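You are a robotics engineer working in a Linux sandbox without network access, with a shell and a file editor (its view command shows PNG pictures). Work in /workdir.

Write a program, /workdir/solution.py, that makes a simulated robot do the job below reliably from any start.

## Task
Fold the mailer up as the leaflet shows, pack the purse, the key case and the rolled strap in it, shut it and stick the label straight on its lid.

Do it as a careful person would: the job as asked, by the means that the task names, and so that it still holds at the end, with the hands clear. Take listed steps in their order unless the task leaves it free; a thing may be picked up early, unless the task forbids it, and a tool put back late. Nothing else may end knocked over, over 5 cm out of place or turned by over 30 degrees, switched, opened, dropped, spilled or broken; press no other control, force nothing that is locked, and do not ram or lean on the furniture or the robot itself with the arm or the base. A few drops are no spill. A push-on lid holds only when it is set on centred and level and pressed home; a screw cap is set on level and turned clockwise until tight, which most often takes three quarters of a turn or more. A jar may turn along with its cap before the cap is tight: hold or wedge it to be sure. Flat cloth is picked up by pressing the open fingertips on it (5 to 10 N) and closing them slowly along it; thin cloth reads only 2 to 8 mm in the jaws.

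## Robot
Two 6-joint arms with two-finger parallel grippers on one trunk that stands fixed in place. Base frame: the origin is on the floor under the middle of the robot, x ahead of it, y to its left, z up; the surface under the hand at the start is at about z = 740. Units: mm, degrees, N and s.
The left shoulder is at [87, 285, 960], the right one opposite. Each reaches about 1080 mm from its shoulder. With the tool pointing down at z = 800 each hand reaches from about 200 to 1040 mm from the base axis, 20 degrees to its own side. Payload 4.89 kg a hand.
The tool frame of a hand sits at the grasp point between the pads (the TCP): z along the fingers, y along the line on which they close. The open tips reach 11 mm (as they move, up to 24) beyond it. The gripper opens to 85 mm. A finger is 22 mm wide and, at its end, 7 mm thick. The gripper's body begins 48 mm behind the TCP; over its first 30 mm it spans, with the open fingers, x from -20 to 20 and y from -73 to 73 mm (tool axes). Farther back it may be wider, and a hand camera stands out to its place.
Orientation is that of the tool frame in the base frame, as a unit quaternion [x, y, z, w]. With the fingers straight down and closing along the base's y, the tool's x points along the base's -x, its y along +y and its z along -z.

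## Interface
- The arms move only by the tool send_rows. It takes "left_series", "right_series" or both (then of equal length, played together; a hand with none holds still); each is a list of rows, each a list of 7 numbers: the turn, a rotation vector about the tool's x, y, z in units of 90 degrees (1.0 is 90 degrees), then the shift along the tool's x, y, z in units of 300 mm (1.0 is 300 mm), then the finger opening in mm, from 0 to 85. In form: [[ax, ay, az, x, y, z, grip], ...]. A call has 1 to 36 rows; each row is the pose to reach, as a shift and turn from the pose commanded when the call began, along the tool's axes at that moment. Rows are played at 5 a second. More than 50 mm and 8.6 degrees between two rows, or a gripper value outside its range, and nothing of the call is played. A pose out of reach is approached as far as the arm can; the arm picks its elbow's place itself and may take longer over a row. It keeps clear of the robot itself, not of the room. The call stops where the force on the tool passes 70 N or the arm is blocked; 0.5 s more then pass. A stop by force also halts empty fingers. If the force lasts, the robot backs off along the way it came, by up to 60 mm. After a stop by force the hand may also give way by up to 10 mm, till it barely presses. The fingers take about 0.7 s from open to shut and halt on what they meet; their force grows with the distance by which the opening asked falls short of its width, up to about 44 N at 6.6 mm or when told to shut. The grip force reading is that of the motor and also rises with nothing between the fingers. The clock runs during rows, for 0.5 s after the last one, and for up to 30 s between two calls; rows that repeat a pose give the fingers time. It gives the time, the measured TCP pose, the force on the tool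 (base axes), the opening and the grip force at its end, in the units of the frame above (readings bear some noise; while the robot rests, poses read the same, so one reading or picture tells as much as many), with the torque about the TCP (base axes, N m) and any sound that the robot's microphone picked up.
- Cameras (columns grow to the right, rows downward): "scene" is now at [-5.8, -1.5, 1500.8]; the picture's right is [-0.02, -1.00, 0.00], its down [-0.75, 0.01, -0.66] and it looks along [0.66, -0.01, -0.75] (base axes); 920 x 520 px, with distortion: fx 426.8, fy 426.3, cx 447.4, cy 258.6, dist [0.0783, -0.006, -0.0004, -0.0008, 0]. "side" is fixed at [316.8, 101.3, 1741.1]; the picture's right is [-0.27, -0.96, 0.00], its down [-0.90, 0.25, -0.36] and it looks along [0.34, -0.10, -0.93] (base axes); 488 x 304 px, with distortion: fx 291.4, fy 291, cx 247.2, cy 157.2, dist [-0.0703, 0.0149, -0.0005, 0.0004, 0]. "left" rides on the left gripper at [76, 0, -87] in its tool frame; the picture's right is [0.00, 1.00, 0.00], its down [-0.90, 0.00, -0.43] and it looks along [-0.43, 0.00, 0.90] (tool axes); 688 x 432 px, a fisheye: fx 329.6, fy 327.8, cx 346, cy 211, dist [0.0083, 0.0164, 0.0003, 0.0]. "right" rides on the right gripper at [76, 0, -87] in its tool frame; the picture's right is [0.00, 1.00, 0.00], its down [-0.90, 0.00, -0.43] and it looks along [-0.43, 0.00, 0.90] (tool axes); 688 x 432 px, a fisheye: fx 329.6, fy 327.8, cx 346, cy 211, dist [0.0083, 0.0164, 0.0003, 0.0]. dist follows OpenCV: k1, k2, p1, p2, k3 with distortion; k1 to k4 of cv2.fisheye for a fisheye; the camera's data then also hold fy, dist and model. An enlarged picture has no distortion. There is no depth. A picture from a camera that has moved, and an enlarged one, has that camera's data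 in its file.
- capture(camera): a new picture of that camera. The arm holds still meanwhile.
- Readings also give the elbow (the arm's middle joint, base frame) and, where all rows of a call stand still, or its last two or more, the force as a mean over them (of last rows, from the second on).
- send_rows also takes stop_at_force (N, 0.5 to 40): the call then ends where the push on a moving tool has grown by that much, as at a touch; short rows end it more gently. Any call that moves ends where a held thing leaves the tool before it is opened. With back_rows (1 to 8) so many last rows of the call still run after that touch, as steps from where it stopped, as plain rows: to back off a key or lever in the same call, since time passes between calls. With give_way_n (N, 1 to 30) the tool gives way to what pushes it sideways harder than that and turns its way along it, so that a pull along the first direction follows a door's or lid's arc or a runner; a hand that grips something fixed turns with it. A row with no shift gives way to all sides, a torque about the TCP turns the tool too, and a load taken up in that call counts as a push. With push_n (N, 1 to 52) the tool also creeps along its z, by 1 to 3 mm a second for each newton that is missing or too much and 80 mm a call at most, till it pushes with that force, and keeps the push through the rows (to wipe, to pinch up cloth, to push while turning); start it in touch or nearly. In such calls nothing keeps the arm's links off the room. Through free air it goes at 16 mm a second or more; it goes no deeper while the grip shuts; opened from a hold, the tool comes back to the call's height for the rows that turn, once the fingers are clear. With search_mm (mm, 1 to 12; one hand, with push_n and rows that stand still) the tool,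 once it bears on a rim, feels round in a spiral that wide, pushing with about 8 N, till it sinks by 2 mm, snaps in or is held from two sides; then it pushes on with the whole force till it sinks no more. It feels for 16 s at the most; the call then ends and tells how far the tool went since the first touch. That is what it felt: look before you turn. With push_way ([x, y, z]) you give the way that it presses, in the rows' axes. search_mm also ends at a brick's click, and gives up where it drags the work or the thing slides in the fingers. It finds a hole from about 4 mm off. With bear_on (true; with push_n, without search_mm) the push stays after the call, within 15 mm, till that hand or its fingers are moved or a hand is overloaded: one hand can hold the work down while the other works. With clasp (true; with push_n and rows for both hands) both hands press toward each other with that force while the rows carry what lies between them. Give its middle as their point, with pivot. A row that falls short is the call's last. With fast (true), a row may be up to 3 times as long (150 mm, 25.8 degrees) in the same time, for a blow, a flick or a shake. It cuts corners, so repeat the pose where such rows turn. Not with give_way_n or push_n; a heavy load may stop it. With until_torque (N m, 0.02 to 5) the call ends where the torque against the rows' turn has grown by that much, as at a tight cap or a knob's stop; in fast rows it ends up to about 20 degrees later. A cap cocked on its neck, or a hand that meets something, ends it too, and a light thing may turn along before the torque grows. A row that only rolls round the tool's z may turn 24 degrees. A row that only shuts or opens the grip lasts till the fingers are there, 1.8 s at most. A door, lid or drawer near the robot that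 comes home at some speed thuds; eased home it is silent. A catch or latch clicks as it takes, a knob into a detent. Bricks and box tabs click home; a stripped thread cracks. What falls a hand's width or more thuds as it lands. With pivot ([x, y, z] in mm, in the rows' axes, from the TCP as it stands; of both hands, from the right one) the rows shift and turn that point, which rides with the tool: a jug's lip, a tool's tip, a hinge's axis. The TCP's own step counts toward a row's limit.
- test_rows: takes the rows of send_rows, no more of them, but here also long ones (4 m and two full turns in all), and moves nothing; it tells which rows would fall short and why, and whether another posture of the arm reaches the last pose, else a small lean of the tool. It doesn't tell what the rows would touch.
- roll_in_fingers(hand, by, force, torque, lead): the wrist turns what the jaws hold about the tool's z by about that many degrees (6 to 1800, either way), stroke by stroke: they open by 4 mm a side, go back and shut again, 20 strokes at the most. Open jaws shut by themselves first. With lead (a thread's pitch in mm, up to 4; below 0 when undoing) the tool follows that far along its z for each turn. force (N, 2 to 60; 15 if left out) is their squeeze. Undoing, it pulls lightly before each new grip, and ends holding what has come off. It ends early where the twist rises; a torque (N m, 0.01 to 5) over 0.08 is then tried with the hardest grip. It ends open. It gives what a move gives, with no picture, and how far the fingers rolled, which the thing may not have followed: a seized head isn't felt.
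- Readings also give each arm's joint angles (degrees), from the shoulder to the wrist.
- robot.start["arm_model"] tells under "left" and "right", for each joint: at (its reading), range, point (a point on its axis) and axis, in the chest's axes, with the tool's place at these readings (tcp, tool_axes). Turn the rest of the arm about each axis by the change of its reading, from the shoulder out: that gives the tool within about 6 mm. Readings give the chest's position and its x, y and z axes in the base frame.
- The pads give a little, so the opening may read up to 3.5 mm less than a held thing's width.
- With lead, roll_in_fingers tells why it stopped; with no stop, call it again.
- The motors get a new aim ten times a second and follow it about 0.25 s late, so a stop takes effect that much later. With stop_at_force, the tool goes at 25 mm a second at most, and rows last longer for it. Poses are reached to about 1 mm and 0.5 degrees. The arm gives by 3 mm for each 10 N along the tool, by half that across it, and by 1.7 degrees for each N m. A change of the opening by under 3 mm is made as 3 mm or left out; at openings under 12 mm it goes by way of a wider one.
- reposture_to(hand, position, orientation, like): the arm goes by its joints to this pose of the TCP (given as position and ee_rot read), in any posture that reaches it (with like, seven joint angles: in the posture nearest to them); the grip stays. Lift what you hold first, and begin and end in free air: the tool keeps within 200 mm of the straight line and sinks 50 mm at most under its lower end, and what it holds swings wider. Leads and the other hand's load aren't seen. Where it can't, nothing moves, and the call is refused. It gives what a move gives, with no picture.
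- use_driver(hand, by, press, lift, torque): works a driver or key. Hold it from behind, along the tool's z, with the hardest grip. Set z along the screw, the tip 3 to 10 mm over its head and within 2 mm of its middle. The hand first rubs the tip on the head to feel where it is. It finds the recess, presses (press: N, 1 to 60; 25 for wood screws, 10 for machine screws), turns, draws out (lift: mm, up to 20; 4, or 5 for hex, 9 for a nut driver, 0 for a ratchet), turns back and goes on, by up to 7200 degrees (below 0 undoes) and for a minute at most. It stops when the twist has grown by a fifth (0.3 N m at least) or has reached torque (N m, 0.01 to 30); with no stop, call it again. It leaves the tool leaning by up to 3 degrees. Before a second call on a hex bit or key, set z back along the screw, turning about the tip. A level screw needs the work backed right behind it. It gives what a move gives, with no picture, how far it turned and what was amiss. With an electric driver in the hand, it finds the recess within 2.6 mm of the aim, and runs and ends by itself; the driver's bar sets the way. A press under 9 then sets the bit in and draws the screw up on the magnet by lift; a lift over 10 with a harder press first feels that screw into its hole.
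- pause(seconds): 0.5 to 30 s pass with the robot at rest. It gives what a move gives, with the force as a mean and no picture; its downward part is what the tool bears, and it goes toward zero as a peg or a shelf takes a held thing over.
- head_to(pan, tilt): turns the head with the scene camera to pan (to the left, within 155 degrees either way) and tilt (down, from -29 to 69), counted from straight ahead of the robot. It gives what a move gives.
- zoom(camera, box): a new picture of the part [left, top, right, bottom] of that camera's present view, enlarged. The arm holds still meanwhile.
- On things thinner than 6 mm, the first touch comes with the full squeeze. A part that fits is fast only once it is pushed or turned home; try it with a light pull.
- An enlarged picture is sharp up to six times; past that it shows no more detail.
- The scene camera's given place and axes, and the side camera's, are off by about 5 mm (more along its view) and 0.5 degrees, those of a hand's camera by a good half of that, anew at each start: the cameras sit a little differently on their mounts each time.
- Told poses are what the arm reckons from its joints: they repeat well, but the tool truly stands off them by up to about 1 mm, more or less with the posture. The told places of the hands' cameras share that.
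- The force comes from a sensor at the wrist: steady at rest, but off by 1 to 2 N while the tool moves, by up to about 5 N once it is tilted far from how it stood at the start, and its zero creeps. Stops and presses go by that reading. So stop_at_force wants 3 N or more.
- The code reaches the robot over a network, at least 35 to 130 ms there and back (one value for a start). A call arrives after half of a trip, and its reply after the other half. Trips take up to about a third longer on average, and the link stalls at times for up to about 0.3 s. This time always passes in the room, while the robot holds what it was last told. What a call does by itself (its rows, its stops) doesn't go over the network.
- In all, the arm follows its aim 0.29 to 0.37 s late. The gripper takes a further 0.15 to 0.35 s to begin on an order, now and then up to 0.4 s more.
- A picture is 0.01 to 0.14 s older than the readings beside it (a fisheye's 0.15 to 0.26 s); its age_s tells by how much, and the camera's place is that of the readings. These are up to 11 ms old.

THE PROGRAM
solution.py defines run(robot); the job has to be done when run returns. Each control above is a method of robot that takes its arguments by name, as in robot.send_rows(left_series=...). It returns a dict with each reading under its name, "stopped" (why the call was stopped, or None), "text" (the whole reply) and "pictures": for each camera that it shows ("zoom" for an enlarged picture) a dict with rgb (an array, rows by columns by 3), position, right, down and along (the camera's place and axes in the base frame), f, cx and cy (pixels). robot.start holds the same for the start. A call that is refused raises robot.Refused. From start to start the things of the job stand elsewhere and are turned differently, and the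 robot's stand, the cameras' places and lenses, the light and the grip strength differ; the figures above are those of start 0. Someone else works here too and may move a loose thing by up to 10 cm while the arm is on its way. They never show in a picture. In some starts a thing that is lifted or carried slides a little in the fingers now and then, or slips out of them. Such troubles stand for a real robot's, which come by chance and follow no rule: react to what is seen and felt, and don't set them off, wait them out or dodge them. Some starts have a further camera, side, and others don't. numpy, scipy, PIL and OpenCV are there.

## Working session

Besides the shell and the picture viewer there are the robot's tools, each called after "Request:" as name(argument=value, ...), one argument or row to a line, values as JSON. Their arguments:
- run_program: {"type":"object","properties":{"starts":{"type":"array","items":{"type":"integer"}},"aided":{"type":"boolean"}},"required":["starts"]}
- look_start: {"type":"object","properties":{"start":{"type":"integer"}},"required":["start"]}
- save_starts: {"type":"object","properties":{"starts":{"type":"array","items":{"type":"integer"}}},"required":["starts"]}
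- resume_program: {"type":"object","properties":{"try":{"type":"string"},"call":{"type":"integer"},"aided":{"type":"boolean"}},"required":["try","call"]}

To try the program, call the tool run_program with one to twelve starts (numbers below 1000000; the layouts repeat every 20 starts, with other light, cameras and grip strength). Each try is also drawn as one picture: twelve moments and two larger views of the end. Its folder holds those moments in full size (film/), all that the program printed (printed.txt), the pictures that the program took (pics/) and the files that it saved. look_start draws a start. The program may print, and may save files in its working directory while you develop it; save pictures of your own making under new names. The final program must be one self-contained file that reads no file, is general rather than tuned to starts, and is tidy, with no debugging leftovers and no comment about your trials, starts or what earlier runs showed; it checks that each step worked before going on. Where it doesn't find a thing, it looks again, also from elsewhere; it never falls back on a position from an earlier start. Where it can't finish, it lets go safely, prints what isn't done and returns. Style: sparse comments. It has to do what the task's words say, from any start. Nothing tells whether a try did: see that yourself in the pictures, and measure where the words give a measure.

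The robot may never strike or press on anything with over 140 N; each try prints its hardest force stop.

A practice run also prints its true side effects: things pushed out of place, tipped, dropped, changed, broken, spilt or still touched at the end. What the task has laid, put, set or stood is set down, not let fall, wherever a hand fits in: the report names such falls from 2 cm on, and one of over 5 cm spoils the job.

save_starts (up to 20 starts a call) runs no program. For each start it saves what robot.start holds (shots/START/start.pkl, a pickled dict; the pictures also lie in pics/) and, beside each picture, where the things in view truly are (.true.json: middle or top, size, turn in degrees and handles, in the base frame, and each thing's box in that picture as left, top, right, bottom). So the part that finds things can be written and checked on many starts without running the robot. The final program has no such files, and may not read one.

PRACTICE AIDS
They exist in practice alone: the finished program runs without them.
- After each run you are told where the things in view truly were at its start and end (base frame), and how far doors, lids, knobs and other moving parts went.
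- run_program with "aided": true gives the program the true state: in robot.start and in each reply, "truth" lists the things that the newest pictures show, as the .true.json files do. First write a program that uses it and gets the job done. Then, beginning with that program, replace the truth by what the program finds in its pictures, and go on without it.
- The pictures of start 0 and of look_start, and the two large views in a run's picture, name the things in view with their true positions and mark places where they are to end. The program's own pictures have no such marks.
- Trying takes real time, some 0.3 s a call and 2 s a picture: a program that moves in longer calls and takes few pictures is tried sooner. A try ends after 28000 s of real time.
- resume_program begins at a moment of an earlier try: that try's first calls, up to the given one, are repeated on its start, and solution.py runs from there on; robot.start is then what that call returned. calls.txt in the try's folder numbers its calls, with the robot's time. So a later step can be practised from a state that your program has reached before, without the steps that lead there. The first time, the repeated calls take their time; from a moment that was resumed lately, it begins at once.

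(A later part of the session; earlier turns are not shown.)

View /workdir/pics/m.png

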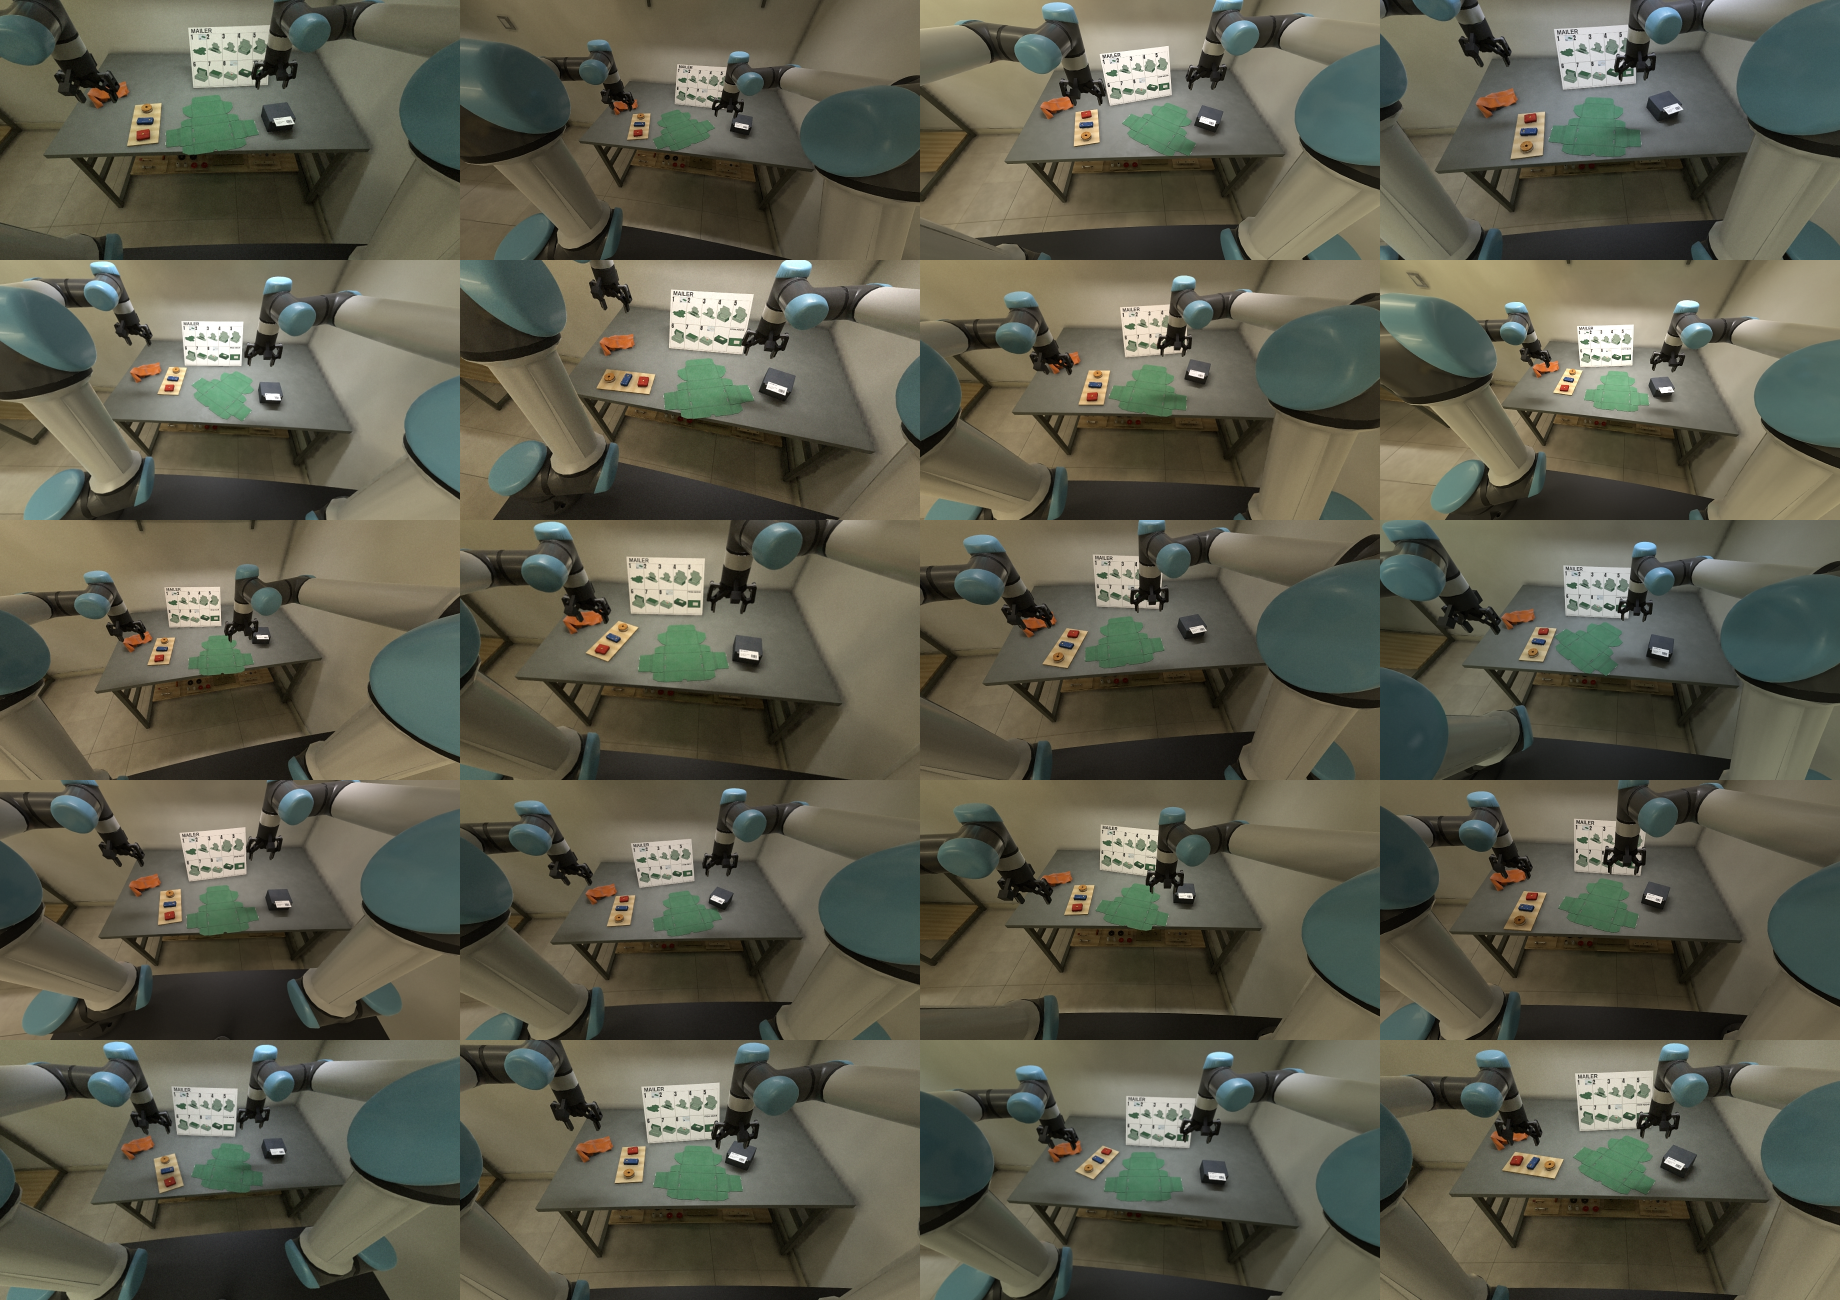

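```bash
cd /workdir && ls . src dev runs | head -150
```

```text
.:
__pycache__
dev
pics
runs
shots
solution.py
src
start0
truthsum.py

dev:
cam.py
clear.py
devkit.py
e1.py
e2.py
e3.py
env.py
layouts.json
lib0.py
lib1.py
m.py
m_fold.py
m_fold2.py
mk.sh
mont.py
s1.py
s2.py
s3.py
s4.py
s5.py
show.sh
t1.py
t2.py
t3.py

runs:
002_start0
003_start0
004_start0
005_start0
006_start0
007_start0
008_start0
009_start0
010_start0
011_start0
012_start0
013_start9
014_start9
015_start16
016_start0
017_start0
018_start0
019_start0
020_start0
021_start0
022_start0
023_start0
024_start0
025_start0
026_start0
027_start0
028_start0
029_start0
030_start0
031_start0
032_start0
033_start0
034_start0
035_start0
036_start0
037_start0
038_start0
039_start0
040_start0
041_start0
042_start0
043_start0
044_start0
045_start0
046_start0
047_start0
048_start0
049_start0
050_start0
051_start0
052_start0
053_start0
054_start0
055_start0

src:
a_base.py
b_model.py
c_rig.py
d_view.py
```

```bash
cd /workdir && cat src/a_base.py src/b_model.py src/c_rig.py src/d_view.py
```

```text
"""Fold a roll-end mailer, pack it, shut it and label it with two arms.

Work is planned in the mailer's frame: u to the right, v toward the lid, w up from the table.
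"""
import re

import cv2
import numpy as np
from scipy.optimize import least_squares
from scipy.spatial.transform import Rotation

HANDS = ("left", "right")
HAND = {-1: "left", 1: "right"}
SIDE = {-1: "left", 1: "right"}
UP = np.array([0.0, 0.0, 1.0])


class Trouble(Exception):
    pass


def unit(v):
    v = np.asarray(v, float)
    return v / np.linalg.norm(v)


def turn(axis, degrees):
    return Rotation.from_rotvec(unit(axis) * np.radians(degrees)).as_matrix()


def wrap(degrees, period=360.0):
    return (degrees + period / 2) % period - period / 2


def stance(roll=0.0, lean_u=0.0, lean_v=0.0):
    """Tool orientation: fingers down, camera toward -v, rolled about w, the wrist then leant along u and v."""
    down = turn(UP, roll) @ np.array([[0.0, -1.0, 0.0], [-1.0, 0.0, 0.0], [0.0, 0.0, -1.0]])
    return Rotation.from_rotvec(np.radians([-lean_v, lean_u, 0.0])).as_matrix() @ down


def tip_reach(grip):
    """How far the fingertips stand beyond the TCP."""
    return np.sqrt(57.5 ** 2 - (37 - (85.4 - grip) / 2) ** 2) - 33


def finger_points(grip, side):
    """Points on one finger and its links, in tool axes from the middle between the tips."""
    depths = np.r_[0, 0.7, 1.5, 3, 5, 6, 7:95:1.5]
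    outer = np.interp(depths, [0, 6, 7, 39, 49, 94], [grip / 2 + 6.5, grip / 2 + 6.5, grip / 2 + 13, grip / 2 + 13,
                                                      30 + 0.42 * grip, 62 + 0.13 * grip])
    wide = np.interp(depths, [0, 0.7, 1.5, 3, 5, 39, 44, 69, 94], [6, 8.5, 9.6, 10.6, 11, 11, 13, 19, 28])
    return np.array([[x * w, side * (grip / 2 + y * (o - grip / 2)), -d]
                     for d, o, w in zip(depths, outer, wide) for x in (-1, 0, 1) for y in (0, 0.5, 1)])


def inside(outline, points):
    """Which points lie in a convex outline."""
    edges = np.roll(outline, -1, 0) - outline
    rel = points[:, None, :] - outline
    cross = edges[:, 0] * rel[..., 1] - edges[:, 1] * rel[..., 0]
    return (cross >= 0).all(1) | (cross <= 0).all(1)


# ---------------------------------------------------------------- the mailer

CARD = 3.0


def mirrored(half):
    return half + [(-u, v) for u, v in half[::-1]]


def build_net():
    """name: (parent, a point of the crease, direction away from the crease, outline), all as the blank lies flat."""
    net = {
        "floor": (None, (0, 0), (0, 1), mirrored([(93, -54), (93, 54)])),
        "front": ("floor", (0, -54), (0, -1), mirrored([(89.3, -108), (89.3, -54)])),
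        "back": ("floor", (0, 54), (0, 1), mirrored([(89.3, 54), (89.3, 108.5)])),
        "lid": ("back", (0, 108.5), (0, 1), mirrored([(81.7, 108.5), (81.7, 212)])),
        "tuck": ("lid", (0, 212), (0, 1), mirrored([(76.5, 212), (76.5, 240), (74, 250), (66.5, 257.5), (56.5, 260)])),
    }
    ear = [(89.3, 57), (138.7, 57), (138.7, 90), (114, 104), (89.3, 106)]
    parts = {
        "front ear": ("front", 89.3, [(u, -v) for u, v in ear]),
        "back ear": ("back", 89.3, ear),
        "outer": ("floor", 93, [(93, -54.7), (147.5, -54.7), (147.5, 54.7), (93, 54.7)]),
        "top": ("{} outer", 147.5, [(147.5, -52), (154.5, -52), (154.5, 52), (147.5, 52)]),
        "inner": ("{} top", 154.5, [(154.5, -51), (206.5, -48), (206.5, 48), (154.5, 51)]),
        "wing": ("lid", 81.7, [(81.7, 111), (104, 122), (119, 138), (127.2, 155), (127.2, 190), (81.7, 205)]),
    }
    for s, side in SIDE.items():
        for name, (parent, crease, outline) in parts.items():
            net[f"{side} {name}"] = (parent.format(side), (s * crease, 0), (s, 0), [(s * u, v) for u, v in outline])
    return {k: (p, np.array([*o, 0.0]), np.array([*d, 0.0]), np.array(e, float)) for k, (p, o, d, e) in net.items()}


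NET = build_net()


def panel_pose(name, folds):
    """Rotation and shift that take a panel's flat mid-plane into the mailer's frame."""
    parent, origin, away, _ = NET[name]
    if parent is None:
        return np.eye(3), UP * CARD / 2
    R, t = panel_pose(parent, folds)
    fold = turn(np.cross(away, UP), folds.get(name, 0.0))
    return R @ fold, t + R @ (origin - fold @ origin)


def on_panel(name, folds, u, v, off=0.0):
    R, t = panel_pose(name, folds)
    return R @ [u, v, off] + t


def touching(name, folds, at, R, grip=0.0, finger=0, gap=0.0, also=()):
    """Place of the tips at which the hand bears on a panel's outer face, with a tip (or both) over the flat point `at`."""
    cloud = np.vstack([finger_points(grip, s) for s in ((finger,) if finger else (-1, 1))])
    cloud = cloud[cloud[:, 2] > -40]
    tip = np.array([0, finger * (grip / 2 + 3.2), 0])
    P, t = panel_pose(name, folds)
    local = (cloud - tip) @ R.T @ P
    over = np.any([inside(NET[n][3], local[:, :2] + at) for n in (name, *also)], axis=0)
    return P @ [*at, -CARD / 2 - gap - local[over, 2].max()] + t - R @ tip


# ---------------------------------------------------------------- moving the hands

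class Rig:
    """Moves the fingertips along waypoints (place, orientation, opening) given in a frame on the table."""

    def __init__(self, robot):
        self.robot = robot
        self.reply = robot.start
        self.origin, self.axes = np.array([0.0, 0.0, 740.0]), np.eye(3)
        self.aim = {h: self.measured(h) for h in HANDS}
        self.grip = {h: float(np.clip(robot.start[h + "_grip_width"], 0, 85)) for h in HANDS}

    def set_frame(self, x, y, yaw):
        self.origin[:2] = x, y
        self.axes = turn(UP, yaw)

    def measured(self, hand):
        return (np.array(self.reply[hand + "_position"], float),
                Rotation.from_quat(self.reply[hand + "_ee_rot"]).as_matrix())

    def tip(self, hand, measured=False):
        p, R = self.measured(hand) if measured else self.aim[hand]
        return self.axes.T @ (p + R[:, 2] * tip_reach(self.grip[hand]) - self.origin)

    def attitude(self, hand):
        return self.axes.T @ self.aim[hand][1]

    def force(self, hand):
        return self.axes.T @ np.array(self.reply[hand + "_force"])

    def width(self, hand):
        return self.reply[hand + "_grip_width"]

    def resync(self, hand, loaded=False):
        p, R = self.measured(hand)
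        load = R.T @ np.array(self.reply[hand + "_force"])
        self.aim[hand] = (p - R @ (load * [0.15, 0.15, 0.3]) * loaded, R)

    def rows(self, hand, waypoints, step, swing):
        tip, R, grip = self.tip(hand), self.attitude(hand), self.grip[hand]
        out = []
        for point in waypoints:
            to, R1, grip1 = (*point, None, None)[:3]
            to = tip if to is None else np.asarray(to, float)
            R1 = R if R1 is None else R1
            grip1 = grip if grip1 is None else float(grip1)
            spin = Rotation.from_matrix(R.T @ R1).as_rotvec()
            span = np.linalg.norm(to - tip) + abs(tip_reach(grip1) - tip_reach(grip))
            n = max(1, int(np.ceil(max(span / step, np.degrees(np.linalg.norm(spin)) / swing) - 1e-6)))
            for f in np.arange(1, n + 1) / n:
                Ri = self.axes @ R @ Rotation.from_rotvec(spin * f).as_matrix()
                g = grip + (grip1 - grip) * f
                out.append((self.origin + self.axes @ (tip + (to - tip) * f) - Ri[:, 2] * tip_reach(g), Ri, g))
            tip, R, grip = to, R1, grip1
        return out

    def series(self, hand, rows):
        p0, R0 = self.aim[hand]
        return [[*(Rotation.from_matrix(R0.T @ R).as_rotvec() / (np.pi / 2)).tolist(),
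                 *(R0.T @ (p - p0) / 300).tolist(), float(g)] for p, R, g in rows]

    def move(self, paths, step=44.0, swing=8.3, carrying=False, **options):
        """paths: hand -> waypoints, played together. Returns why the move stopped early, if it did."""
        plans = {h: self.rows(h, w, step, swing) for h, w in paths.items()}
        count = max(map(len, plans.values()))
        for rows in plans.values():
            rows += [rows[-1]] * (count - len(rows))
        if "push_way" in options:
            options["push_way"] = (self.attitude(next(iter(plans))).T @ unit(options["push_way"])).tolist()
        done = 0
        while done < count:
            chunk = {h: rows[done:done + 36] for h, rows in plans.items()}
            self.reply = self.robot.send_rows(**{h + "_series": self.series(h, r) for h, r in chunk.items()}, **options)
            stopped, short = self.reply["stopped"], "out of reach" in self.reply["text"]
            for h, rows in chunk.items():
                self.aim[h], self.grip[h] = rows[-1][:2], rows[-1][2]
                if stopped or short or "push_n" in options:
                    self.resync(h, loaded="push_n" in options)
            self.noted()
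            if stopped and "held thing" in stopped and not carrying:
                # Fingertips that only bear on the card count as holding it: go on from where the hands are.
                row = int(re.search(r"row (\d+)", stopped).group(1))
                gaps = [max(np.linalg.norm(rows[i][0] - self.aim[h][0]) for h, rows in chunk.items())
                        for i in range(row)]
                done += max(1, row - 1 - int(np.argmin(gaps[::-1])))
            elif short or (stopped and "passed its limit" in stopped) or (stopped and "block" in stopped):
                raise Trouble(stopped or "a pose was out of reach")
            elif stopped:
                return stopped
            else:
                done += 36
        return None

    def noted(self):
        pass

    def go(self, hand, *waypoints, **options):
        return self.move({hand: waypoints}, **options)

    def shift(self, hand, by, **options):
        return self.go(hand, (self.tip(hand) + by,), **options)

    def bear(self, hand, newtons, rows=6):
        self.go(hand, *[(None,)] * rows, push_n=newtons, push_way=-UP, bear_on=True)



# ---------------------------------------------------------------- pictures

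class View:
    """A picture with its camera."""

    def __init__(self, picture):
        self.rgb = picture["rgb"]
        self.position = np.array(picture["position"], float)
        self.axes = np.array([picture[k] for k in ("right", "down", "along")], float)
        self.focal = np.array([picture["f"], picture.get("fy") or picture["f"]], float)
        self.centre = np.array([picture["cx"], picture["cy"]], float)
        self.dist, self.fisheye = picture.get("dist"), picture.get("model") == "fisheye"

    def project(self, points):
        d = (np.asarray(points, float) - self.position) @ self.axes.T
        k = self.dist
        if self.fisheye:
            r = np.hypot(d[..., 0], d[..., 1]) + 1e-9
            t = np.arctan2(r, d[..., 2])
            q = d[..., :2] * (t * (1 + k[0] * t ** 2 + k[1] * t ** 4 + k[2] * t ** 6 + k[3] * t ** 8) / r)[..., None]
        else:
            q = d[..., :2] / np.maximum(d[..., 2:], 1e-3)
            if k is not None:
                a, b = q[..., 0], q[..., 1]
                r2 = np.minimum(a * a + b * b, 4)
                s = 1 + k[0] * r2 + k[1] * r2 ** 2 + k[4] * r2 ** 3
                q = np.stack([a * s + 2 * k[2] * a * b + k[3] * (r2 + 2 * a * a),
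                              b * s + k[2] * (r2 + 2 * b * b) + 2 * k[3] * a * b], -1)
        return q * self.focal + self.centre

    def sample(self, points, image=None):
        """Picture values at points in space (an array of any shape by 3); zero outside the picture."""
        q = self.project(points).astype(np.float32)
        flat = q if q.ndim == 3 else q.reshape(1, -1, 2)
        out = cv2.remap(self.rgb if image is None else image, flat, None, cv2.INTER_LINEAR)
        return out.reshape(q.shape[:-1] + out.shape[2:])


def grid(xs, ys, z):
    X, Y = np.meshgrid(xs, ys, indexing="ij")
    return np.stack([X, Y, np.full(X.shape, float(z))], -1)
```

```bash
cd /workdir && cat dev/devkit.py dev/s1.py dev/s2.py dev/m_fold2.py
```

```text
np.set_printoptions(precision=1, suppress=True, linewidth=200)
LOG=open('log.txt','w')
def log(*a): print(*a,file=LOG,flush=True)
NCALL=[0]
def _noted(s):
    NCALL[0]+=1
    for l in s.reply['text'].split('\n'):
        if not l.startswith(('left_','right_','chest','head','clock','left joints','right joints','stops so far')): log('   >',l[:200])
Rig.noted=_noted
def truth(r): return {t['name']:t for t in r.reply.get('truth',[])}
def truebox(r):
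    t=truth(r).get('mailer')
    if t: r.set_frame(t['centre'][0],t['centre'][1],t['yaw'])
    else: r.set_frame(*BOX)
def state(r,tag='',hands=HANDS,mark=''):
    T=truth(r); m=T.get('mailer')
    ab=lambda n:''.join(w[0] for w in n.split()[1:]) if n!='mailer lid' else 'lid'
    f=lambda v:'['+' '.join(f'{x:.0f}' for x in v)+']'
    g=lambda v:'['+' '.join(f'{x:.1f}' for x in v)+']'
    log(f"{tag:8s} t{r.reply['clock']:.0f}",*[f"{h[0].upper()}{f(r.tip(h,True))}F{g(r.force(h))}w{r.width(h):.0f}" for h in hands],
        f"box({' '.join(f'{x:.0f}' for x in r.axes.T@(np.array(m['centre'])-r.origin))} y{m['yaw']:.0f} t{m['tilt']})" if m else '', ' '.join(f"{ab(n)}={t['now']:.{1 if 'inner' in n or 'top' in n else 0}f}" for n,t in sorted(T.items()) if 'now' in t and abs(t['now'])>1.6)+mark)
SCENE=[None]; BOX=(608,25,-89)
def snap(r,half=230,c=(0,20,50),tag=None):
    if SCENE[0] is None: SCENE[0]=r.robot.start.get('pictures',{}).get('scene') or r.robot.capture(camera='scene')['pictures']['scene']
    k=SCENE[0]; d=r.origin+r.axes@np.array(c)-k['position']; z=d@k['along']
    x=k['cx']+k['f']*(d@k['right'])/z; y=k['cy']+k['f']*(d@k['down'])/z; q=half*k['f']/z
    r.reply={**r.reply,**r.robot.zoom(camera='scene',box=[int(x-q),int(y-q*.62),int(x+q),int(y+q*.62)])}
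    state(r,tag or '',mark='*')

def run(robot):
    r = Rig(robot)
    if 'mailer' not in truth(r): r.reply = {**r.reply, **robot.capture(camera='scene')}
    truebox(r); state(r, 'start')
    try: main(r)
    except Trouble as e:
        log('TROUBLE', e); snap(r, tag='trouble')

def peek(r, cam, at, half=40):
    k = r.robot.capture(camera=cam)['pictures'][cam]
    d = r.origin + r.axes @ np.array(at, float) - k['position']
    x, y, z = d @ k['right'], d @ k['down'], d @ k['along']
    if cam in HANDS:
        rr = np.hypot(x, y); th = np.arctan2(rr, z); x, y = x / rr * th, y / rr * th
    else: x, y = x / z, y / z
    x, y, q = k['cx'] + k['f'] * x, k['cy'] + k['f'] * y, half * k['f'] / np.linalg.norm(d)
    H, W = k['rgb'].shape[:2]
    try: r.reply = {**r.reply, **r.robot.zoom(camera=cam, box=[int(max(0, x - q)), int(max(0, y - q)), int(min(W, x + q)), int(min(H, y + q))])}
    except Exception as e: log(e)
    state(r, 'peek')

FLAT = {}
def grab(r, hand, u, v, R, grip, newtons, over=70):
    if over: r.go(hand, ([u, v, over], R, grip), ([u, v, 20],), ([u, v, 6],), (None,))
    r.bear(hand, newtons)

def let_go(r, hand, height=70):
    r.resync(hand)
    t = r.tip(hand)
    r.go(hand, (t + UP * 15,), ([t[0], t[1], height],), (None,), (None,))
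    r.resync(hand)

def drag(r, hands, x, y, yaw):
    to = r.axes.T @ (np.array([x, y, r.origin[2]]) - r.origin)
    spin = Rotation.from_matrix(r.axes.T @ turn(UP, yaw)).as_rotvec()
    n = int(max(2, (np.linalg.norm(to) + 130 * abs(spin[2])) / 14)) + 1
    steps = [(to * f, Rotation.from_rotvec(spin * f).as_matrix()) for f in np.r_[1:n + 1, n] / n]
    r.move({h: [(t + Q @ r.tip(h), Q @ r.attitude(h)) for t, Q in steps] for h in hands}, push_n=10)
    r.set_frame(x, y, yaw)

def sweep(name, hinge, angles, at, R, folds=FLAT, **kw):
    get = lambda f, a: f(a) if callable(f) else f
    return [(touching(name, {**folds, hinge: a}, get(at, a), get(R, a), **kw), get(R, a)) for a in angles]

def square(r, xe, y):
    r.move({HAND[s]: [([s * 125, 0, 70], stance(), 0)] for s in SIDE})
    r.move({HAND[s]: [([s * 125, 0, 20],), ([s * 125, 0, 6],), (None,)] for s in SIDE})
    r.move({h: [(None,)] * 5 for h in HANDS}, push_n=10); state(r, 'hold')
    drag(r, HANDS, xe + 86, y, -90); state(r, 'drag')
    r.move({h: [(r.tip(h) + UP * 10,), (r.tip(h) + UP * 70,)] for h in HANDS}); state(r, 'up')

def about_back(th, p):
    c = np.array([0, 54, 1.5]); return c + turn([-1, 0, 0], th) @ (p - c)

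def tilt_floor(r):
    def at(th):
        Rr = stance(0, 5, -40 + th * 0.25)
        return about_back(th, touching('front', FLAT, (55, -97), turn([1, 0, 0], th) @ Rr)), Rr
    p0, R0 = at(0)
    RL = stance(-90, -10, 16)
    r.move({'left': [([-20, 88, 70], RL, 0)], 'right': [(p0 + [0, -45, 90], R0, 0), (p0 + [0, -35, -5],)]})
    grab(r, 'left', -20, 88, RL, 0, 25); state(r, 'hold')
    r.go('right', (p0 + [0, 0, -5],), *[at(a) for a in np.r_[0:86:5, 88]]); state(r, 'b0')
    r.go('right', *[at(a) for a in np.arange(80, 29, -10)], (at(30)[0] + [0, -60, 0],)); state(r, 'off')
    let_go(r, 'left', 110)
    R = stance()
    r.go('left', ([-55, 35, 110], R, 50), *[(about_back(a, np.array([-55, 26, 3.])) + UP * (3 + 7 * np.sin(np.radians(a))),) for a in np.arange(56, -1, -7)], (None,))
    r.bear('left', 25); snap(r, tag='rocked')

def wait(r, seconds):
    r.reply = {**r.reply, **r.robot.pause(seconds=seconds)}

def front_wall(r):
    R = stance(0, 8, -40)
    Rf = lambda a: stance(0, 8, np.interp(a, [110, 160], [-40, -25]))
    way = sweep('front', 'front', np.r_[0:146:8, 151], (50, -97), Rf)
    p0 = way[0][0]
    r.go('right', (p0 + [0, -45, 60], R, 0), (p0 + [0, -35, -5],), (p0 + [0, 0, -5],), *way); state(r, 'fw')
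    wait(r, 10); state(r, 'held')
    r.go('right', *way[-2:7:-2], (way[7][0] + [0, -30, 30],)); state(r, 'off')

def back_wall(r):
    let_go(r, 'left', 90)
    R = stance(0, 40, 0)
    way = sweep('tuck', 'back', np.r_[28:131:6], lambda a: (np.interp(a, [40, 90], [64, 50]), 232), R, also=('lid', 'right wing'))
    R2 = stance(0, 15, 22)
    down = [(touching('back', {'back': 128}, (np.interp(f, [0, 1], [50, 0]), np.interp(f, [0, 1], [232, 98])), Q, also=('lid', 'tuck', 'right wing')), Q)
            for f in np.linspace(0, 1, 9)[1:] for Q in [stance(0, 40 - 25 * f, 22 * f)]]
    last = sweep('back', 'back', np.r_[134:155:5], (0, 98), R2)
    p0 = way[0][0]
    r.move({'left': [([-175, 0, 70], stance(-90, -12), 0)], 'right': [([130, -100, 130], stance(0, 20, -20)), ([170, 100, 170], R), (p0 + [70, 0, 50],)]})
    grab(r, 'left', -175, 0, stance(-90, -12), 0, 35); state(r, 'hold')
    r.go('right', (p0 + [35, 0, 0],), *way, *down, *last); state(r, 'bw')
    wait(r, 12); state(r, 'held')
    r.go('right', last[1], *down[::-1], *way[-3:5:-2]); r.shift('right', [90, 0, 20]); state(r, 'off')

def raise_outer(r, s):
    side = SIDE[s]
    R = lambda a: stance(0, 0, -40)
    way = sweep(side + ' inner', side + ' outer', np.r_[0:91:7.5, 94], lambda a: (s * 188, np.interp(a, [0, 60], [-35, -39])), R)
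    p0 = way[0][0]
    r.go(HAND[s], (p0 + [0, -45, 80], R(0), 0), (p0 + [0, -35, -5],), (p0 + [0, 0, -5],), *way); snap(r, tag='outer')
    r.go(HAND[s], *way[-3:4:-2], (way[4][0] + [s * 20, -60, 20],)); state(r, 'off')

def chain(s, outer, over):
    top = min(90, over * 0.55); side = SIDE[s]
    return {side + ' outer': outer, side + ' top': top, side + ' inner': over - top}

def pinch_front(r, s, u=45):
    hand, R = HAND[s], stance(90 * s, 15 * s)
    at = np.array([s * u, -54, 22.])
    r.go(hand, (at + [0, -5, 70], R, 44), (at + [0, -4, 0],), (at, None, 10), (at, None, 0), (None,), (None,), (None,))
    state(r, 'pinch')

def unpinch(r, s):
    hand = HAND[s]
    t = r.tip(hand)
    r.go(hand, (t, None, 10), (t + [0, -3, 0], None, 40), (None,), (None,), (t + [0, -5, 75],))

def carry(r, hand, x, y, yaw):
    to = r.axes.T @ (np.array([x, y, r.origin[2]]) - r.origin)
    Q = r.axes.T @ turn(UP, yaw)
    r.go(hand, (to + Q @ r.tip(hand), Q @ r.attitude(hand)), step=20, swing=4, carrying=True)
    r.set_frame(x, y, yaw)

def low(name, folds, angle, s, R, z, at=125):
    v = np.sign(NET[name][3][0, 1]); h = z
    for _ in range(3):
        p = touching(name, {**folds, name: angle}, (s * at, v * (54 + h)), R)
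        h += z - p[2]
    return p, R

def front_ear(r, s):
    name, R = SIDE[s] + ' front ear', stance(0, 6 * s, 0)
    way = [low(name, {'front': 90}, a, s, R, 14) for a in np.r_[-32:171:12.5, 175]]
    p0 = way[0][0]
    r.go(HAND[s], (p0 + [s * 50, -10, 80], R, 0), (p0 + [s * 20, -10, 0],), *way); state(r, 'fe')
    r.go(HAND[s], *way[-3:7:-2], (way[8][0] + [s * 10, 0, 65],)); state(r, 'off')

def back_ear(r, s, bw):
    name, K = SIDE[s] + ' back ear', [-10, 15, 35, 60, 90, 140]
    R = lambda a: stance(0, s * np.interp(a, K, [41, 41, 38, 24, 8, 6]), np.interp(a, K, [8, -3, -15, -23, -18, -13]))
    way = [low(name, {'back': bw}, a, s, R(a), np.interp(a, [60, 140], [12, 7.5]), np.interp(a, [30, 70], [128, 126])) for a in np.r_[-7:171:12.5, 178]]
    p0 = way[0][0] + [0, 24, 0]
    r.go(HAND[s], ([s * 175, 30, 100], R(-10)), (p0 + [s * 32, 0, 60],), (p0 + [s * 15, 0, 12],), (p0,), *way); state(r, 'be')
    r.go(HAND[s], *way[-3:4:-2], (way[5][0] + [s * 20, -20, 60],)); state(r, 'off')

def stand_back(r, s, bw):
    R = stance(0, 25 * s, 0)
    way = sweep(SIDE[s] + ' wing', 'back', np.r_[bw - 15:88:6, 88], (s * 114, 180), R)
    p0 = way[0][0]
    r.go(HAND[s], ([s * 175, 20, 125], R), (p0 + [s * 55, 0, 10],), *way); state(r, 'stand')
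    r.go(HAND[s], *way[-3::-2], (p0 + [s * 55, 0, 10],)); state(r, 'off')

def roll_in(r, s):
    side, hand, R = SIDE[s], HAND[s], stance()
    def at(outer, over, grip):
        a = np.radians(outer)
        spot = (s * (206.5 - 13 * np.sin(a) + 10 * np.cos(a)), np.interp(outer, [60, 90], [-10, -5]))
        return touching(side + ' inner', chain(s, outer, over), spot, R, grip, finger=s), R, grip
    jaws = lambda inner, outer, z: ([s * (inner + outer) / 2, -3, z], R, outer - inner)
    way = [at(a, 0, np.interp(a, [40, 80], [15, 55])) for a in np.r_[30:91:10]] + [at(90, a, 55) for a in np.r_[10:101:10]]
    p0 = way[0][0]
    r.go(hand, (p0 + [s * 5, -60, 10], R, 15), (p0 + [s * 5, 0, 0],), *way); state(r, 'over')
    tuck_wall(r, s)

def astride(s, gap, lean, depth, grip=None, out=94.8):
    """Jaws round a side wall: the outer pad lies on its top edge, `depth` from the tip."""
    R = stance(0, s * lean)
    return np.array([s * out, -3, 56]) + R[:, 2] * depth + s * R[:, 1] * gap / 2, R, gap if grip is None else grip

def tuck_wall(r, s):
    hand = HAND[s]
    r.go(hand, astride(s, 44, -3, 10, out=97), astride(s, 36, -7, 22, out=96), astride(s, 26, -12, 32), astride(s, 17.5, -14, 35), (None,), step=5, swing=3); state(r, 'in')
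    r.go(hand, astride(s, 13, 0, 30), astride(s, 13, 0, 24), astride(s, 9.5, 0, 24, 7), (None,), (None,), step=5, swing=3); state(r, 'pinch')
    r.go(hand, astride(s, 9.5, 0, 53, 7), step=3); state(r, 'stroke')
    r.go(hand, astride(s, 9.5, 0, 46, 7), astride(s, 9.5, 0, 46, 24), (None,), astride(s, 9.5, 0, -25, 24)); state(r, 'off')

def swap(r, s):
    r.go(HAND[s], ([s * 170, -70, 115],))
    unpinch(r, -s); r.go(HAND[-s], ([-s * 170, -80, 115], stance(), 0)); state(r, 'free')
    pinch_front(r, s)

def main(r):
    let_go(r, 'left', 110); r.go('right', ([190, -40, 170], stance())); truebox(r); snap(r, tag='walls')
    pinch_front(r, 1)
    carry(r, 'right', 528 + 32, 25, -90); state(r, 'B')
    front_ear(r, -1); back_ear(r, -1, 86)
    swap(r, -1)
    front_ear(r, 1); back_ear(r, 1, 80); snap(r, tag='ears')
    stand_back(r, 1, 72)
    r.go('right', ([180, -90, 120],))
    raise_outer(r, 1)
    swap(r, 1)
    raise_outer(r, -1)
    roll_in(r, -1)
    swap(r, -1)
    r.go('right', ([200, -90, 90],))
    roll_in(r, 1)
    r.go('right', ([200, -40, 150],)); snap(r, tag='done')
    carry(r, 'left', 528 + 85, 25, -90); snap(r, tag='C')
    unpinch(r, -1); r.go('left', ([-200, -60, 150],)); snap(r, tag='free')
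    for n in ('purse', 'key case', 'rolled strap', 'mailer inside'): log(truth(r).get(n))
```

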